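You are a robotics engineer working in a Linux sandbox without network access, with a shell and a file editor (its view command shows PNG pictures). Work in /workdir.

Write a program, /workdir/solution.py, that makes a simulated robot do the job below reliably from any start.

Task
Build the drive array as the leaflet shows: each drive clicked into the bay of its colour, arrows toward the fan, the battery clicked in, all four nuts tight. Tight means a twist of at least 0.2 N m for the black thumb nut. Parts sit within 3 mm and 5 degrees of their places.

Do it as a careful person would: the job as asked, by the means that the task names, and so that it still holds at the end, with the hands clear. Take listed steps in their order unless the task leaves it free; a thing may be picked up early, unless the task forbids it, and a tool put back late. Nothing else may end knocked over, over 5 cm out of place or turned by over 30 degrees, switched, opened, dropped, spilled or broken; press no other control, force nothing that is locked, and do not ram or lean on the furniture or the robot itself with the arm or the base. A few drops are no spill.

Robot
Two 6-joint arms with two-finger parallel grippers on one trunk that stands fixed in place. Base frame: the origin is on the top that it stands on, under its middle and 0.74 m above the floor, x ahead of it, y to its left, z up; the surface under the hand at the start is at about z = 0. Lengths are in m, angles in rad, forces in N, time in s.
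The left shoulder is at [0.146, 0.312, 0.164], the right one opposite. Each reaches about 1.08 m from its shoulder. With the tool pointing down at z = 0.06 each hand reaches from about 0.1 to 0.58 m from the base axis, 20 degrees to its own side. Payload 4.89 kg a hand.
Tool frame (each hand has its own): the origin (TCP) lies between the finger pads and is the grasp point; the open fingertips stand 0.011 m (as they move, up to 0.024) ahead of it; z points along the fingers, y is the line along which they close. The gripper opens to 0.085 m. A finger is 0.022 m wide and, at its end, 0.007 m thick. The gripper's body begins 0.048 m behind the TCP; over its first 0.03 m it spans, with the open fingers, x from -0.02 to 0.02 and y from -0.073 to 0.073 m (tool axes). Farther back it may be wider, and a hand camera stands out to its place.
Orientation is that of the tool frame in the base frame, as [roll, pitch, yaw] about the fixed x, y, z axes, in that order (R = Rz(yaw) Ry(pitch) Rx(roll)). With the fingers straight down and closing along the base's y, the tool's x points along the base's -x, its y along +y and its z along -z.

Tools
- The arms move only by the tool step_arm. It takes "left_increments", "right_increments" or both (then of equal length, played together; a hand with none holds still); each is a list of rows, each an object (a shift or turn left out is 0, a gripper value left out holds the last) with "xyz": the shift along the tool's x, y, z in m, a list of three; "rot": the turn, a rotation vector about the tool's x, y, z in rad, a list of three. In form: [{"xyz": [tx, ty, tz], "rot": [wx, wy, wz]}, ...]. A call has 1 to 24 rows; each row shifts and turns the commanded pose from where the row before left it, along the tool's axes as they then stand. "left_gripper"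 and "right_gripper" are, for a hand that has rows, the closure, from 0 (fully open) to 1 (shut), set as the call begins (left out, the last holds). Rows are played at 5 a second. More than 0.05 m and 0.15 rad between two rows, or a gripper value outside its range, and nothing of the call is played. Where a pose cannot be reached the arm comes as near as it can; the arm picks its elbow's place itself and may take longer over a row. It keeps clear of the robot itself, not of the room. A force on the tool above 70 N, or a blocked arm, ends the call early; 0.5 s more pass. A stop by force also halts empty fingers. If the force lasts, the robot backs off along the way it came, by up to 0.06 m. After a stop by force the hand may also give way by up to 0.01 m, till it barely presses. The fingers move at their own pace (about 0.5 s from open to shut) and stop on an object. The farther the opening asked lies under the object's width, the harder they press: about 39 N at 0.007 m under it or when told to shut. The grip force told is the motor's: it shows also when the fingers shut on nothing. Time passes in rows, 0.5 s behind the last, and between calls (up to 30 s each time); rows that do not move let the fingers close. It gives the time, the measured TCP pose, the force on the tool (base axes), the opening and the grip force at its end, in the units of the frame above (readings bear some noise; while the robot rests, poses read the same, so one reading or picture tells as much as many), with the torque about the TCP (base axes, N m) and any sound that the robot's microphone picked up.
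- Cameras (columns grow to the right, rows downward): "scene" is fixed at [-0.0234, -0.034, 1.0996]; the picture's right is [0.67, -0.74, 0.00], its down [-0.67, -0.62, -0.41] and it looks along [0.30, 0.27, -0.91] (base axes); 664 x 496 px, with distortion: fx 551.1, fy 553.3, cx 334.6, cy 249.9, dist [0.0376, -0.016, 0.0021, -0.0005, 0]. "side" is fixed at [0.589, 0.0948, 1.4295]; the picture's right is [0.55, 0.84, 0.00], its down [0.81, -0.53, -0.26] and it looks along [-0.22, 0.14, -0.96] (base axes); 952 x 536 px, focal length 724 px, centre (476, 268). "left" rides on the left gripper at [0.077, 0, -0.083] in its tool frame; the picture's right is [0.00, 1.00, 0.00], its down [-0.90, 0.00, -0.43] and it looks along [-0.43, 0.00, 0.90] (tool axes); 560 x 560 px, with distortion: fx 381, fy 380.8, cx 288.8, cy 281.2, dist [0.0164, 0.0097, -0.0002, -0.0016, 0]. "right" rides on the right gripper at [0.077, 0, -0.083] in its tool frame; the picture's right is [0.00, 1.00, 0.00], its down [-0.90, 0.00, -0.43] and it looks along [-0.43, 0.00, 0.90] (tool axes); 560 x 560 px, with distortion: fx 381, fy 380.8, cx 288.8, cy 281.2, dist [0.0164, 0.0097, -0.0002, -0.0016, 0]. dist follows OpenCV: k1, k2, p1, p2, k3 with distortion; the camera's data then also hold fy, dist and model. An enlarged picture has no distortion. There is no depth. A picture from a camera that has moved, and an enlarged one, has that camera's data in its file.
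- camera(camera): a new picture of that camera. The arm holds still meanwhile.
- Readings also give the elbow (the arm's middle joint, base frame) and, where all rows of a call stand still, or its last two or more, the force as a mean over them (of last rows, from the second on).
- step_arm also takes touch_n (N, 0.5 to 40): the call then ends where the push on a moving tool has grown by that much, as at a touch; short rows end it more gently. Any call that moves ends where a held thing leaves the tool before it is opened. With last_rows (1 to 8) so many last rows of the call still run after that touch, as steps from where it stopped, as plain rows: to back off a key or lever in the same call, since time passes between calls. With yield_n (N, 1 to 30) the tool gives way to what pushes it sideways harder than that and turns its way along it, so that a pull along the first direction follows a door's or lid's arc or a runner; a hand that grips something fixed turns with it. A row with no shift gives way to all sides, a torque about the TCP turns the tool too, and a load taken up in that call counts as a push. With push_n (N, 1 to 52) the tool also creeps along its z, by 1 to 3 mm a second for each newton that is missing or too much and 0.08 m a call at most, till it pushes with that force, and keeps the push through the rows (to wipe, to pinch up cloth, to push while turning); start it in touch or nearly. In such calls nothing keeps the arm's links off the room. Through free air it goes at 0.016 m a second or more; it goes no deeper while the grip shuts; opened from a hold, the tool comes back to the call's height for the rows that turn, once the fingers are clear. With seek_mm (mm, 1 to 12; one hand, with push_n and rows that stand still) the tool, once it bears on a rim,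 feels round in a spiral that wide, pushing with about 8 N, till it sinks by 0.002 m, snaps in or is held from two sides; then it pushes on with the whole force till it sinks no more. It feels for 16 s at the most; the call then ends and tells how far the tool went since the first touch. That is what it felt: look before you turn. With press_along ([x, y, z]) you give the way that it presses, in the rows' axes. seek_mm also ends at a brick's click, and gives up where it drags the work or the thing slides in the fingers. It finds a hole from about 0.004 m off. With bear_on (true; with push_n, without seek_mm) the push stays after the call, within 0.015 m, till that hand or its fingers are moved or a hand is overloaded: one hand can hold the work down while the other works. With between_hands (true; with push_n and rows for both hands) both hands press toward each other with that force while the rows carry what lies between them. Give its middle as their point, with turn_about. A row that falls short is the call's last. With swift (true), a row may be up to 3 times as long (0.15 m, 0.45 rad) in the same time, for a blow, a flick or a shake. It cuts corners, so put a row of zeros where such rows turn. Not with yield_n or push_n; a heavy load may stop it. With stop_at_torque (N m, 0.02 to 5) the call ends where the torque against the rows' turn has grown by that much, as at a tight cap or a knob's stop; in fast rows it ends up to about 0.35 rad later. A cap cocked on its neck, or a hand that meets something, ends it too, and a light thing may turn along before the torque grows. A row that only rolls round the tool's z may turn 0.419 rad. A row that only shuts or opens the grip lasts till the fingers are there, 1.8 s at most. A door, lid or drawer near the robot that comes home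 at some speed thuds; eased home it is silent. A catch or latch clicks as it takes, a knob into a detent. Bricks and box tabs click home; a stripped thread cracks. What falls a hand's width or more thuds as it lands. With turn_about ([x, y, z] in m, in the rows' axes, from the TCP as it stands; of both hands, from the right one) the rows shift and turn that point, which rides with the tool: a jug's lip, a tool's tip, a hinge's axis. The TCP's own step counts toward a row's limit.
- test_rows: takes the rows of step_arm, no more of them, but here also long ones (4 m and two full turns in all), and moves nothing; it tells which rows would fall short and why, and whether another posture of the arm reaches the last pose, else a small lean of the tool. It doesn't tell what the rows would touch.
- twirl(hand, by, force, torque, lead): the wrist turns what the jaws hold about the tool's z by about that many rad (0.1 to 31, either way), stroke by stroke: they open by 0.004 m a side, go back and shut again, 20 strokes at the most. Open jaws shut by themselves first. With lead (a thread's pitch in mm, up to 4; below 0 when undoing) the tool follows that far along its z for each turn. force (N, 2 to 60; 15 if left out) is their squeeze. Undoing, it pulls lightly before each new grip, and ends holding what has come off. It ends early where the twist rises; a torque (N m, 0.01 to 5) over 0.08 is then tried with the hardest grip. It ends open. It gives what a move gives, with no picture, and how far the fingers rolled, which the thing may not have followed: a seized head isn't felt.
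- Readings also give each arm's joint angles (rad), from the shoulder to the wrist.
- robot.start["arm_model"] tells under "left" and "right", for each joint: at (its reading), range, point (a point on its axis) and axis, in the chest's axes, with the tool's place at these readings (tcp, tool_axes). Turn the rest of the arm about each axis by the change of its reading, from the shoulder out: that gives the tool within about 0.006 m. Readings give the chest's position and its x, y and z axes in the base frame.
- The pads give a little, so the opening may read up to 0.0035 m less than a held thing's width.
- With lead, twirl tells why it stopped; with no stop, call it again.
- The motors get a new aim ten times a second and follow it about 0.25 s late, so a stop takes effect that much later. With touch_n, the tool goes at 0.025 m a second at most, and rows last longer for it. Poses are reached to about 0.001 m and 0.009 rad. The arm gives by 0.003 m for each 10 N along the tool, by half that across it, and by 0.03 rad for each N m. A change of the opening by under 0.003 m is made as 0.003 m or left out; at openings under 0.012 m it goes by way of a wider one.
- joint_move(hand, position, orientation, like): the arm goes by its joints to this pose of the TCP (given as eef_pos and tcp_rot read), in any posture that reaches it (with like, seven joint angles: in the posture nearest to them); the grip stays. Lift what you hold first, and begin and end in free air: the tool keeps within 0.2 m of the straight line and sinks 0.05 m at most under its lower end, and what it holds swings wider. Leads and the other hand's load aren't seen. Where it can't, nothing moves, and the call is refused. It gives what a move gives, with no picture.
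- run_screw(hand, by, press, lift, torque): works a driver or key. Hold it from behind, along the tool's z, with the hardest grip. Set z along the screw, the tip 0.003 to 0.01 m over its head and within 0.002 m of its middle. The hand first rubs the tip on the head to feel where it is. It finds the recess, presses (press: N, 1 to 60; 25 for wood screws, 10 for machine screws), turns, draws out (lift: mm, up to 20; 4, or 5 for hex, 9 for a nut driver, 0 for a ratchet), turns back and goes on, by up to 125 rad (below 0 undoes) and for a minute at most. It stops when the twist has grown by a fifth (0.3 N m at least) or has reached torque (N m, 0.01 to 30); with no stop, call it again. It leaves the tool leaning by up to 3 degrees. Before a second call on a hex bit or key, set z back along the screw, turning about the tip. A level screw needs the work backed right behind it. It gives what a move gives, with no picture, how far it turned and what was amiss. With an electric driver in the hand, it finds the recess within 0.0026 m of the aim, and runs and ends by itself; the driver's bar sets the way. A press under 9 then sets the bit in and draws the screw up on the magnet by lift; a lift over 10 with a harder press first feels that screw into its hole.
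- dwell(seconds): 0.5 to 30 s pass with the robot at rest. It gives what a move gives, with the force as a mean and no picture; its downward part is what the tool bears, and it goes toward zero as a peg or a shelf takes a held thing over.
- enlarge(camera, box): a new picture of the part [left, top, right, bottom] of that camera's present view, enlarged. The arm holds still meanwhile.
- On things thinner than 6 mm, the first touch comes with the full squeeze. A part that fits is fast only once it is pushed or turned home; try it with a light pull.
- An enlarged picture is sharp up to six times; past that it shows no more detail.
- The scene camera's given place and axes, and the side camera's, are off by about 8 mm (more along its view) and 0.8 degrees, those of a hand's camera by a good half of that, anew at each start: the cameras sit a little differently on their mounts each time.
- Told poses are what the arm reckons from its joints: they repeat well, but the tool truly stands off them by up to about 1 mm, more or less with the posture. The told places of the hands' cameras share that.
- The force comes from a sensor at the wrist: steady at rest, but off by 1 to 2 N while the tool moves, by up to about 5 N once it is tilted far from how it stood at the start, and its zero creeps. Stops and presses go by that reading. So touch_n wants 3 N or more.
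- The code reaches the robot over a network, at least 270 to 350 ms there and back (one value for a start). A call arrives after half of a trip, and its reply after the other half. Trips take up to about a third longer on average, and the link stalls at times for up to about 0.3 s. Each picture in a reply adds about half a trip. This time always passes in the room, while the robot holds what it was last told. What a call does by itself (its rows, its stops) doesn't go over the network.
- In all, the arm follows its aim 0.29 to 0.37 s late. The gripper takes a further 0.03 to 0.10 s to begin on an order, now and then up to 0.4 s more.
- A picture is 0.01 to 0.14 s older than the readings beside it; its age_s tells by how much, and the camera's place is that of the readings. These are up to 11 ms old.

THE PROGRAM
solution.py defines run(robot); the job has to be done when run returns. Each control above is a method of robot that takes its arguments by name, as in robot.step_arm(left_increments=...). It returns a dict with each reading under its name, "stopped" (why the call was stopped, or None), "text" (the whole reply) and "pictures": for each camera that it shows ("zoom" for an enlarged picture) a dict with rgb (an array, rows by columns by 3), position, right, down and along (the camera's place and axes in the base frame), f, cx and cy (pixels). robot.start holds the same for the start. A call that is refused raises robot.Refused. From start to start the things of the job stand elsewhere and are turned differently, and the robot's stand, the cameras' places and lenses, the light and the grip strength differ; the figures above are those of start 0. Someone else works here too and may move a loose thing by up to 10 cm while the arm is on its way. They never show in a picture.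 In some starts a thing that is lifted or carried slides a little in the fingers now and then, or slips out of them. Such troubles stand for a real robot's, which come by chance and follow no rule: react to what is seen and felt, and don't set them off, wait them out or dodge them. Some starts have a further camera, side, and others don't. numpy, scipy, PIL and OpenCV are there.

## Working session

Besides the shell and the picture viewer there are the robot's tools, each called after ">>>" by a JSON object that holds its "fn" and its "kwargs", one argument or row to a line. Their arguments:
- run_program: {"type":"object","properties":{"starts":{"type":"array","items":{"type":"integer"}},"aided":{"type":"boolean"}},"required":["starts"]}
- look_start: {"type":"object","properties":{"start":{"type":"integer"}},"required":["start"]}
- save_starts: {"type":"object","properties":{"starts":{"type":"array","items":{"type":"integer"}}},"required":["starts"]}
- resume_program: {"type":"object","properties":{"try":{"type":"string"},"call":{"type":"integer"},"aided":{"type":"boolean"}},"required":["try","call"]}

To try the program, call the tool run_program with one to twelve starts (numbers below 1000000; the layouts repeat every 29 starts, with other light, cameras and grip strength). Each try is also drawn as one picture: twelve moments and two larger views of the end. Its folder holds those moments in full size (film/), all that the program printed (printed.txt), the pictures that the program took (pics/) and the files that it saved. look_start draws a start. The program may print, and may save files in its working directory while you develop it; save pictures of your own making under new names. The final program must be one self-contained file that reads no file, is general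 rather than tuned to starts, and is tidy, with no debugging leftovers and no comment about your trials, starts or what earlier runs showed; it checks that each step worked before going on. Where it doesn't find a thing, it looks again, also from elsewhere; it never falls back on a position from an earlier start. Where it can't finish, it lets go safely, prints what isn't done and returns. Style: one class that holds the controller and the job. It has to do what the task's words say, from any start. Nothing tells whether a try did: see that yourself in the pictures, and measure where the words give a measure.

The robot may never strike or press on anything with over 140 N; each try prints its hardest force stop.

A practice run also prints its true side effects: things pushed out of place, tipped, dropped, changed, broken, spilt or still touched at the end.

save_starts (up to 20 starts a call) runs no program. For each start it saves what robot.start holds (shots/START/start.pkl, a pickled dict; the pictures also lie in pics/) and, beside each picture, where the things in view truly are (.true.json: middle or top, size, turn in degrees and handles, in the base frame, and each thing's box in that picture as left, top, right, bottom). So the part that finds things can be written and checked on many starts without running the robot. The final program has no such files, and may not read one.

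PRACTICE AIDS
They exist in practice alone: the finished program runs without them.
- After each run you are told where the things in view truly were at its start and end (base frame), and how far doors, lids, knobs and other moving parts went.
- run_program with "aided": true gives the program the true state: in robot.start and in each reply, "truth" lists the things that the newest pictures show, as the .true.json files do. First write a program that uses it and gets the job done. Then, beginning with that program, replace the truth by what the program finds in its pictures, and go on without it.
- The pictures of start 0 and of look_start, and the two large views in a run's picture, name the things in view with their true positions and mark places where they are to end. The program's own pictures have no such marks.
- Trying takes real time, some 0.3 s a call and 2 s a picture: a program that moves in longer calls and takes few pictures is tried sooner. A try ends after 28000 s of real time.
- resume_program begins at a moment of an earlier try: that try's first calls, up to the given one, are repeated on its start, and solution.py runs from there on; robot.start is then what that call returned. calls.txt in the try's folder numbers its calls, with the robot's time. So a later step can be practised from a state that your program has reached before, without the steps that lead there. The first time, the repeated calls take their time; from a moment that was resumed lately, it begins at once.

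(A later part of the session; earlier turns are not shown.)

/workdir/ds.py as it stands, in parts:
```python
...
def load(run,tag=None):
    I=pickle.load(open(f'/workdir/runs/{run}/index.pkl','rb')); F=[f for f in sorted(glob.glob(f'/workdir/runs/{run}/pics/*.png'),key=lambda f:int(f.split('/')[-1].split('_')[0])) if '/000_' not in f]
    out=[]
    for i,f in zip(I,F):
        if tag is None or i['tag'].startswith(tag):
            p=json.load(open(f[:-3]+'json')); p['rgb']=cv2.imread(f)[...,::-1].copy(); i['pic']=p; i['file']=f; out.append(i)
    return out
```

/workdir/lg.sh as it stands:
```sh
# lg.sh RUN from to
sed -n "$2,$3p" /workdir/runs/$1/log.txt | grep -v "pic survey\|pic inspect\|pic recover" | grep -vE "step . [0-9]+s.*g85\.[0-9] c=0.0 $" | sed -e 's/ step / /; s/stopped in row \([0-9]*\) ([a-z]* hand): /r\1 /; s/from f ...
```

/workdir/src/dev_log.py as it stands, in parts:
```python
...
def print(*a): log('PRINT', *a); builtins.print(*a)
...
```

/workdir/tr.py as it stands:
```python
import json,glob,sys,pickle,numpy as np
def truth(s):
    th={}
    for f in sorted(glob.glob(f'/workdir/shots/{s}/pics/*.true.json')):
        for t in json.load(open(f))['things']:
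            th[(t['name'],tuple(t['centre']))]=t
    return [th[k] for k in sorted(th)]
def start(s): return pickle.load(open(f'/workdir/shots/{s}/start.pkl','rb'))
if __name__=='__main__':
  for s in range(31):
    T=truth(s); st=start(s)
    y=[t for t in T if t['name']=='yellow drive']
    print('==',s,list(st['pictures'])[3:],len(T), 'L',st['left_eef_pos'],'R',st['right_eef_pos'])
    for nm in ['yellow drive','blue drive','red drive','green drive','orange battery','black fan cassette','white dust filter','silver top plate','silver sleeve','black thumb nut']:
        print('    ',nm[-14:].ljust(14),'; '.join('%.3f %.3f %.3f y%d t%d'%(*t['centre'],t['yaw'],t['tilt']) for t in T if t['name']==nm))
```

```bash
cd /workdir && grep -n "===== install\|===== turn_up\|PRINT" runs/010_start4/log.txt | cut -c1-90 | head -34; n=$(grep -n "===== install plate" runs/010_start4/log.txt | head -1 | cut -d: -f1); bash lg.sh 010_start4 $n $((n+215)) 330 | grep -v " pic  \[" | grep -A400 "GOAL" | head -150
```

```text
69:===== install battery [333.1 268.5 44.2] y51.1 t0.6
96:===== install yellow [238.9 269.3 60.8] y0.0 t0.1
125:===== install blue [239.0 309.3 60.8] y-0.1 t0.2
153:===== install red [239.1 349.2 60.8] y-0.1 t0.3
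202:===== install green [239.1 389.9 60.7] y-0.1 t0.7
264:===== install fan [391.5 -303.9 29.7] y-16.8 t89.9
266:===== turn_up fan [391.5 -303.9 29.7] y-16.8 t89.9
292:===== install fan [377.9 329.7 57.4] y90.0 t0.1
317:===== install filter [374.0 -165.9 61.5] y-0.1 t0.3
343:===== install sleeve [194.0 -155.5 51.9] y-3.4 t0.1
372:===== install sleeve [259.2 -155.4 51.5] y3.1 t0.1
403:===== install sleeve [193.9 -100.4 52.0] y-3.4 t0.2
434:===== install sleeve [258.8 -100.4 52.2] y4.6 t0.2
477:===== install plate [376.8 89.1 10.9] y0.0 t0.3
546:===== install nut [295.5 -206.2 17.1] y55.0 t0.2
598:PRINT nut: it does not get tight
639:===== install nut [106.0 -166.6 7.8] y117.5 t0.4
688:===== install nut [17.9 -165.1 7.6] y75.9 t0.7
690:===== turn_up nut [17.9 -165.1 7.6] y75.9 t0.7
717:===== install nut [57.2 -149.1 7.9] y24.1 t0.5
768:PRINT nut: it does not get tight
810:===== install nut [112.3 -40.5 8.3] y-107.1 t0.4
860:===== install nut [176.1 -33.0 147.2] y29.0 t0.3
886:PRINT nut: it has come off its post
905:===== install nut [171.6 -40.0 146.5] y67.5 t0.1
930:PRINT nut: it has come off its post
988:===== install nut [171.0 -41.8 145.8] y64.6 t0.9
1041:PRINT nut: it does not get tight
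1060:===== install nut [174.4 -35.5 145.8] y-126.8 t0.6
1120:PRINT nut: it does not get tight
1139:===== install nut [175.4 -33.3 145.4] y54.0 t0.8
1196:PRINT nut: it does not get tight
1215:===== install nut [176.0 -35.2 145.8] y16.9 t1.1
1272:PRINT nut: it does not get tight
GOAL [227.2 89.4 132.1] y-0.1 t0.1
415 R 734s [228.0 89.0 195.5] [-0.1 -0.4 -90.1] F [-0.2 0.7 -4.2] g16.0
416 R 735s [226.8 88.6 195.4] [-0.1 -0.4 -90.1] F [-0.3 0.0 -4.0] g16.0
417 R 736s [226.6 89.4 195.0] [-0.2 0.1 -90.1] F [-0.3 -0.1 -4.0] g16.0
418 R 739s [226.6 89.2 187.6] [-0.2 0.1 -90.2] F [0.3 1.0 -3.8] g16.0 touch_n=4 r7 TOUCH
419 R 740s [226.6 89.2 199.2] [-0.2 0.1 -90.1] F [-0.1 0.3 -4.3] g16.0
420 R 742s [224.2 87.4 209.3] [1.3 0.4 -90.1] F [0.1 0.6 -4.1] g16.0
421 pic enter plate/measure [0, 0, 560, 560]
  fit measure plate 0.63 [224.1 88.8 168.5] y0.1 t1.1 d [-0.2 0.1 -1.1]
INHAND [-0.7 -0.0 40.9] y-90.2 t179.6 moved [-0.7 -0.0 -2.1]
GOAL [227.2 89.4 132.1] y-0.1 t0.1
422 R 744s [227.6 89.3 194.2] [-0.2 0.1 -90.1] F [0.1 0.6 -3.8] g16.0
423 R 745s [226.6 88.2 194.1] [0.7 0.8 -90.1] F [0.2 0.7 -3.8] g16.0
424 R 748s [226.7 88.8 179.3] [0.7 0.8 -90.1] F [-0.1 1.0 -3.8] g16.0 touch_n=4
425 R 750s [227.1 89.0 177.2] [0.3 0.9 -90.1] F [-0.7 -1.5 9.9] g16.0 touch_n=15
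426 R 752s [226.9 88.4 177.7] [0.6 1.0 -90.1] F [0.5 1.3 -0.7] g16.0
427 R 754s [226.9 88.4 177.7] [0.6 0.9 -90.1] F [-0.1 0.8 -0.2] g23.1 c=0.73
428 R 756s [222.8 87.1 377.7] [0.6 0.9 -90.1] F [-0.4 0.3 0.5] g23.1
429 pic push_home plate/offset plate [92, 0, 490, 398]
  fit offset plate plate 0.75 [226.9 88.9 134.5] y-0.1 t0.7 d [-0.3 -0.5 2.4]
OFFSET [-0.3 -0.5 2.4] y-0.1 t0.7
431 R 762s [300.1 316.7 347.4] [-0.5 -20.6 38.2] F [-0.1 1.5 -0.1] g84.7 c=0.0
434 R 766s [290.6 206.4 346.8] [0.7 -20.6 -26.7] F [-0.1 0.8 0.2] g84.7 c=0.0
437 R 771s [388.8 53.5 347.8] [0.9 -18.5 -125.7] F [-0.9 0.5 0.0] g84.7 c=0.0
440 R 774s [403.7 -138.1 347.4] [0.6 -18.4 -141.0] F [-0.2 0.2 -0.4] g84.7 c=0.0
443 R 778s [415.8 -310.4 346.9] [-0.1 -18.2 -162.7] F [0.1 -0.4 -0.3] g84.7 c=0.0
446 R 781s [161.8 -278.3 341.5] [0.9 -18.4 -127.2] F [-0.9 0.5 -0.3] g84.7 c=0.0
449 R 784s [138.3 -116.6 341.8] [1.2 -19.0 -105.7] F [-0.9 1.4 -0.1] g84.7 c=0.0
452 R 788s [131.3 64.1 342.8] [1.2 -19.1 -99.2] F [-0.5 1.0 0.3] g84.7 c=0.0
455 R 791s [128.0 243.2 343.1] [1.0 -19.1 -96.9] F [-0.7 1.3 0.3] g84.7 c=0.0
458 R 796s [188.3 353.9 345.1] [-0.5 -18.2 175.2] F [-0.0 1.0 -0.4] g84.7 c=0.0
SIGHT nut 0.95 [295.2 -206.5 17.0] y0.0 t0.0; 0.91 [106.2 -166.0 8.0] y0.0 t0.0; 0.76 [17.7 -166.0 8.0] y0.0 t0.0; 0.68 [112.2 -41.5 8.0] y0.0 t0.0; 0.42 [334.2 -316.0 8.0] y0.0 t0.0; 0.42 [7.2 381.5 12.5] y0.0 t0.0; 0.39 [404.7 -424.0 12.5] y0.0 t0.0
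===== inspect nut [295.2 -206.5 17.0] y0.0 t0.0
461 R 803s [303.2 -217.3 126.1] [-1.2 3.5 130.7] F [-0.1 0.1 -0.6] g84.7 c=0.0
464 R 808s [303.4 -197.8 125.9] [0.5 4.3 -137.8] F [0.1 0.6 0.0] g84.7 c=0.0
467 R 813s [285.8 -198.8 125.5] [0.9 2.4 -45.9] F [0.4 1.1 -0.0] g84.7 c=0.0
  fit nut 0.91 3 views
INSPECT True [295.5 -206.2 17.1] y55.0 t0.2
===== install nut [295.5 -206.2 17.1] y55.0 t0.2
WAY right cost 0.25 gap 38 grip [0.0 -0.0 19.0] y180.0 t0.0 take [295.5 -206.3 36.1] y25.0 t0.2 put [277.0 -32.6 160.8] y44.9 t0.1
472 R 821s [296.4 -206.8 84.9] [0.2 1.5 -155.1] F [0.2 0.7 0.4] g38.1 c=0.55
473 pic take nut [225, 222, 362, 360]
  fit take nut nut 0.87 [295.6 -206.2 16.9] y-155.2 t0.1 d [0.0 0.1 -0.1]
474 R 823s [295.4 -205.5 71.0] [0.8 -0.3 -155.1] F [0.2 0.8 -0.1] g38.1
475 R 824s [295.4 -206.6 71.1] [-0.1 0.4 -155.1] F [0.2 0.5 -0.1] g38.1
476 R 827s [296.6 -206.3 36.7] [-0.1 0.4 -155.1] F [0.3 0.5 0.4] g38.1 touch_n=5
477 R 829s [296.6 -206.3 36.9] [-0.1 0.4 -155.1] F [0.4 0.3 0.6] g25.2 c=1.0
478 R 830s [295.7 -206.6 71.5] [-0.1 0.4 -155.1] F [0.2 0.7 -0.7] g24.8
480 R 833s [274.9 -33.2 213.4] [0.6 1.1 -134.7] F [-0.3 1.3 -0.0] g24.8
481 pic enter nut/measure [192, 256, 387, 450]
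  fit measure nut 0.79 [273.9 -34.1 193.4] y-134.8 t0.6 d [-0.1 -0.4 -2.3]
INHAND [1.4 -0.2 19.7] y0.1 t179.2 moved [1.4 -0.2 0.7]
  fit target nut post 0.75 [277.3 -32.4 145.8] y-0.1 t0.1 d [1.7 1.7 -0.0]
GOAL [277.3 -32.4 141.8] y-135.1 t0.1
482 R 836s [279.5 -31.2 180.1] [0.7 0.5 -135.2] F [0.1 1.3 -0.3] g24.8
483 R 837s [277.0 -30.8 179.1] [0.6 1.2 -135.2] F [0.2 0.8 -0.6] g24.8
484 R 839s [278.4 -31.5 178.9] [-0.1 1.0 -135.2] F [-0.6 0.9 -0.8] g24.8
485 R 841s [278.4 -31.5 168.8] [-0.1 1.0 -135.2] F [0.2 0.4 1.0] g24.8 touch_n=4 r7 TOUCH
486 twir R 869s [277.9 -31.8 168.0] [-0.4 1.7 -119.6] F [-0.3 1.0 0.2] g38.1 by=6 lead=1.0 torque=0.3 fingers rolled: 6.004 | strokes: 4
487 R 871s [277.8 -31.9 188.4] [-0.4 1.7 -119.6] F [0.0 0.8 -0.5] g41.1 c=0.53
488 pic tighten nut/offset nut [190, 219, 401, 430]
  fit offset nut nut 0.86 [277.2 -32.1 147.5] y-127.8 t0.1 d [0.1 0.5 5.7]
OFFSET [-0.5 -0.3 5.7] y7.2 t0.1
489 R 873s [276.9 -32.6 167.3] [0.2 0.0 -119.5] F [0.6 0.6 -0.3] g41.1
490 twir R 918s [277.6 -32.2 166.6] [0.7 0.3 -126.3] F [-0.2 1.0 -0.3] g38.1 by=25 lead=1.0 torque=0.3 fingers rolled: 6.126 | strokes: 6 | stopped: the twist at the wrist rose to the torque asked for
491 R 920s [277.1 -32.3 186.5] [0.7 0.4 -126.3] F [-0.3 0.5 -0.4] g41.1 c=0.53
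492 pic tighten nut/offset nut [194, 230, 398, 434]
  fit offset nut nut 0.90 [276.9 -32.5 146.9] y-118.7 t0.2 d [-0.2 0.1 5.1]
OFFSET [0.0 -0.2 5.1] y16.3 t0.2
493 R 922s [276.8 -31.9 166.9] [0.4 -0.4 -126.5] F [0.0 0.7 -0.2] g41.1
494 R 924s [277.0 -33.1 167.2] [0.0 0.6 -126.5] F [0.0 0.8 -0.3] g41.1
495 R 925s [277.2 -32.2 167.1] [-0.2 -0.5 -126.5] F [-0.5 0.2 -0.0] g41.1
496 twir R 936s [277.5 -32.4 167.2] [0.1 -0.5 -129.2] F [0.6 0.9 -1.3] g38.1 by=25 lead=1.0 torque=0.3 fingers rolled: 0.0 | strokes: 2 | stopped: the twist at the wrist rose to the torque asked for
497 R 938s [277.3 -32.5 187.4] [0.1 -0.5 -129.2] F [0.4 0.7 -0.1] g41.1 c=0.53
498 pic tighten nut/offset nut [198, 235, 395, 431]
  fit offset nut nut 0.89 [277.0 -32.6 146.9] y-122.7 t0.2 d [-0.1 0.1 5.1]
OFFSET [-0.0 -0.1 5.1] y12.3 t0.2
499 R 940s [277.0 -32.4 166.8] [0.4 -0.2 -128.7] F [0.1 1.0 -0.2] g41.1
500 twir R 952s [277.0 -32.6 167.0] [0.3 -0.3 -131.4] F [-0.3 0.8 -0.1] g38.1 by=25 lead=1.0 torque=0.3 fingers rolled: 0.017 | strokes: 2 | stopped: the twist at the wrist rose to the torque asked for
501 R 954s [276.9 -32.6 186.9] [0.3 -0.3 -131.4] F [-0.2 0.9 -0.5] g41.1 c=0.53
502 pic tighten nut/offset nut [197, 237, 391, 431]
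  fit offset nut nut 0.89 [277.0 -32.4 146.9] y-122.1 t0.2 d [-0.0 0.2 5.1]
OFFSET [-0.2 -0.2 5.1] y13.0 t0.1
503 R 956s [277.3 -32.3 166.9] [0.3 -0.3 -131.4] F [0.0 1.4 -0.2] g41.1
504 twir R 968s [277.1 -32.3 167.2] [0.5 -0.6 -133.4] F [0.5 0.8 -0.0] g38.1 by=12 lead=1.0 torque=0.3 fingers rolled: 0.017 | strokes: 2 | stopped: the twist at the wrist rose to the torque asked for
505 R 970s [276.9 -32.7 187.5] [0.5 -0.6 -133.4] F [0.1 0.5 -0.2] g41.1 c=0.53
506 pic tighten nut/offset nut [197, 240, 386, 429]
  fit offset nut nut 0.88 [276.8 -32.6 146.8] y-123.5 t0.1 d [-0.2 0.1 5.0]
OFFSET [0.1 -0.2 5.0] y11.5 t0.1
507 R 972s [276.9 -32.1 167.1] [0.1 -0.3 -133.4] F [0.4 1.1 0.1] g41.1
PRINT nut: it does not get tight
===== recover nut [277.8 -32.4 149.0] y-135.3 t0.2
508 R 974s [276.8 -32.5 207.2] [0.1 -0.3 -133.4] F [-0.6 0.4 -0.2] g41.1
511 pic look_again nut [0, 0, 560, 560]
514 pic look_again nut [0, 0, 560, 560]
517 pic look_again nut [0, 0, 560, 560]
SIGHT nut 0.62 [275.3 -31.9 141.6] y0.0 t0.0
SIGHT nut 0.91 [106.2 -167.5 8.0] y0.0 t0.0; 0.77 [17.7 -166.0 8.0] y0.0 t0.0; 0.69 [275.7 -32.5 141.6] y0.0 t0.0; 0.66 [112.2 -41.5 8.0] y0.0 t0.0; 0.42 [7.2 381.5 12.5] y0.0 t0.0; 0.42 [334.2 -316.0 8.0] y0.0 t0.0; 0.39 [404.7 -424.0 12.5] y0.0 t0.0
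===== inspect nut [106.2 -167.5 8.0] y0.0 t0.0
  fit nut 0.89 3 views
INSPECT True [106.0 -166.6 7.8] y117.5 t0.4
===== install nut [106.0 -166.6 7.8] y117.5 t0.4
WAY right cost 0.67 gap 38 grip [0.0 -0.0 25.0] y180.0 t0.0 take [106.2 -166.7 32.8] y27.5 t0.4 put [277.3 211.4 166.6] y44.9 t0.1
561 R 1056s [106.4 -168.5 82.5] [-0.7 -0.5 -152.6] F [-0.1 0.5 0.1] g38.1 c=0.55
562 pic take nut [228, 226, 359, 356]
  fit take nut nut 0.84 [105.6 -166.7 8.3] y-152.8 t0.6 d [-0.4 -0.1 0.5]
563 R 1058s [106.1 -166.2 69.0] [-0.1 -0.9 -152.6] F [-0.1 0.7 -0.1] g38.1
564 R 1060s [106.3 -167.2 68.0] [-0.5 -0.3 -152.6] F [-0.2 0.6 -0.1] g38.1
565 R 1062s [105.8 -167.0 33.0] [-0.4 -0.3 -152.6] F [-0.2 -0.1 -0.5] g38.1 touch_n=5
566 R 1064s [105.8 -167.0 33.1] [-0.5 -0.3 -152.6] F [-0.1 0.1 -0.4] g25.5 c=1.0
567 R 1066s [105.5 -167.3 68.1] [-0.5 -0.3 -152.6] F [0.1 1.1 -0.5] g25.5
569 R 1070s [277.3 209.8 217.6] [-0.1 -0.1 -135.3] F [0.6 1.5 -0.5] g25.5
570 pic enter nut/measure [196, 254, 383, 441]
  fit measure nut 0.85 [277.2 210.3 192.7] y-135.4 t0.2 d [0.4 0.1 -2.4]
INHAND [-0.5 -0.2 24.8] y0.0 t179.9 moved [-0.5 -0.2 -0.3]
  fit target nut post 0.80 [277.3 211.6 145.6] y-0.1 t0.1 d [1.5 1.8 -0.0]
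GOAL [277.3 211.6 141.6] y-135.1 t0.1
571 R 1073s [277.3 211.1 184.7] [-0.0 -0.3 -135.4] F [-0.1 0.2 -0.7] g25.5
572 R 1074s [277.1 212.0 184.8] [-0.3 -0.7 -134.7] F [-0.2 0.5 0.1] g25.5
573 R 1076s [277.2 210.9 184.8] [-0.0 -0.3 -135.2] F [-0.1 0.2 -0.4] g25.5
574 R 1078s [277.3 211.2 173.8] [0.0 -0.3 -135.1] F [0.0 0.6 -0.1] g25.2 touch_n=4 r8 TOUCH
575 twir R 1106s [277.9 211.8 173.5] [0.1 -0.8 -118.8] F [0.7 0.8 -0.9] g38.1 by=6 lead=1.0 torque=0.3 fingers rolled: 6.004 | strokes: 4
576 R 1107s [277.9 211.7 193.5] [0.1 -0.8 -118.8] F [0.1 0.4 -0.6] g41.1 c=0.53
577 pic tighten nut/offset nut [193, 220, 398, 425]
  fit offset nut nut 0.85 [277.2 211.4 147.9] y-125.3 t0.2 d [-0.1 0.1 6.3]
OFFSET [0.0 -0.1 6.3] y9.8 t0.1
578 R 1110s [277.7 212.1 167.9] [0.8 -0.8 -118.8] F [0.3 0.4 -0.6] g41.1
579 R 1111s [277.9 210.6 168.1] [-0.7 0.1 -118.8] F [0.1 0.6 -0.3] g41.1
580 R 1113s [276.3 211.9 167.7] [0.2 0.1 -118.8] F [-0.2 0.4 -0.2] g41.1
581 twir R 1177s [278.2 211.7 165.7] [-0.2 -0.2 90.8] F [0.5 0.7 -0.2] g38.1 by=25 lead=1.0 torque=0.3 fingers rolled: 18.326 | strokes: 7
582 R 1178s [278.0 211.6 185.3] [-0.2 -0.2 90.8] F [0.1 0.2 -0.5] g41.1 c=0.53
583 pic tighten nut/offset nut [170, 215, 407, 451]
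  fit offset nut nut 0.90 [278.0 211.2 144.9] y-126.9 t0.1 d [0.7 -0.2 3.3]
OFFSET [-0.4 0.6 3.3] y8.1 t0.1
584 R 1181s [278.4 210.9 164.9] [0.0 -0.6 90.8] F [0.5 0.7 0.0] g41.1
585 twir R 1238s [278.6 211.5 163.4] [-0.3 0.5 141.8] F [0.4 0.3 -0.6] g38.1 by=25 lead=1.0 torque=0.3 fingers rolled: 11.956 | strokes: 6 | stopped: the twist at the wrist rose to the torque asked for
586 R 1240s [278.5 211.5 183.6] [-0.3 0.5 141.8] F [0.1 0.4 -0.9] g41.1 c=0.53
587 pic tighten nut/offset nut [194, 233, 397, 436]
  fit offset nut nut 0.87 [278.1 211.4 142.8] y-121.5 t0.1 d [0.8 0.1 1.1]
OFFSET [-0.6 0.5 1.1] y13.6 t0.2
588 R 1242s [278.4 211.2 223.9] [-0.3 0.5 141.8] F [-0.0 0.5 -0.3] g41.1
===== inspect nut [17.7 -166.0 8.0] y0.0 t0.0
  fit nut 0.85 3 views
INSPECT True [17.9 -165.1 7.6] y75.9 t0.7
===== install nut [17.9 -165.1 7.6] y75.9 t0.7
WAY None
===== turn_up nut [17.9 -165.1 7.6] y75.9 t0.7
599 TEST right hand would fall short: row 11, 12, 13, 14, 15, 16, 17, 18 (row 11: the arm would meet the robot's body; short by 0.004 m and 0.0 rad; another posture of the arm reaches the last pose)
WAY right cost 0.68 gap 38 grip [0.0 -0.0 27.0] y180.0 t0.0 take [18.2 -165.3 34.7] y45.9 t0.7 put [57.7 -150.0 35.0] y45.0 t0.0
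```

```bash
cd /workdir && cat sheet.py; cat > ps.py <<'EOF'
# ps.py RUN n n n ... -> v/ps.png : the pictures taken at these call numbers
import sys,pickle,glob,cv2,numpy as np
run=sys.argv[1]; I=pickle.load(open(f'/workdir/runs/{run}/index.pkl','rb'))
F=[f for f in sorted(glob.glob(f'/workdir/runs/{run}/pics/*.png'),key=lambda f:int(f.split('/')[-1].split('_')[0])) if '/000_' not in f]
M={i['n']:f for i,f in zip(I,F)}; ims=[]; S=int(sys.argv[2][1:]) if sys.argv[2][0]=='s' else 420
for n in [a for a in sys.argv[2:] if a[0]!='s']:
    im=cv2.imread(M[int(n)]); im=(255*(im/255.)**0.7).astype(np.uint8); im=cv2.resize(im,(S,S),interpolation=cv2.INTER_AREA); cv2.putText(im,n,(4,18),0,.6,(0,255,255),2); ims.append(im)
k=min(len(ims),max(1,1300//S)); ims+=[ims[0]*0]*(-len(ims)%k)
cv2.imwrite('/workdir/v/ps.png',np.vstack([np.hstack(ims[i:i+k]) for i in range(0,len(ims),k)])); print(len(I),len(F),cv2.imread(F[0]).shape)
EOF
grep "pic" runs/010_start4/log.txt | awk '$1>380 && $1<440' | cut -c1-60 | tr '\n' ';'; python ps.py 010_start4 421 429 435 438 506 511
```

```text
import sys,cv2,numpy as np
from tr import *
def sheet(ims,cols,out,scale=1):
    h=max(i.shape[0] for i in ims); w=max(i.shape[1] for i in ims)
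    rows=(len(ims)+cols-1)//cols
    S=np.zeros((rows*h,cols*w,3),np.uint8)
    for k,i in enumerate(ims):
        S[k//cols*h:k//cols*h+i.shape[0],k%cols*w:k%cols*w+i.shape[1]]=i
    if scale!=1: S=cv2.resize(S,None,fx=scale,fy=scale,interpolation=cv2.INTER_AREA if scale<1 else cv2.INTER_CUBIC)
    cv2.imwrite(out,S)
if __name__=='__main__':
    cam=sys.argv[1]; ims=[]
    for s in sys.argv[4:]:
        im=start(s)['pictures'][cam]['rgb'][...,::-1].copy()
        cv2.putText(im,s,(5,25),0,1,(0,255,255),2); ims.append(im)
    sheet(ims,int(sys.argv[2]),sys.argv[3])
387 pic enter sleeve/measure [126, 135, 457, 466];397 pic push_home sleeve/offset sleeve [98, 121, 465, 489];402 pic  [103, 0, 484, 381];405 pic take plate [119, 0, 475, 355];414 pic enter plate/measure [0, 0, 560, 560];421 pic enter plate/measure [0, 0, 560, 560];429 pic push_home plate/offset plate [92, 0, 490, 398];432 pic  [0, 0, 560, 560];435 pic  [0, 0, 560, 560];438 pic  [0, 0, 560, 560];336 336 (560, 560, 3)
```

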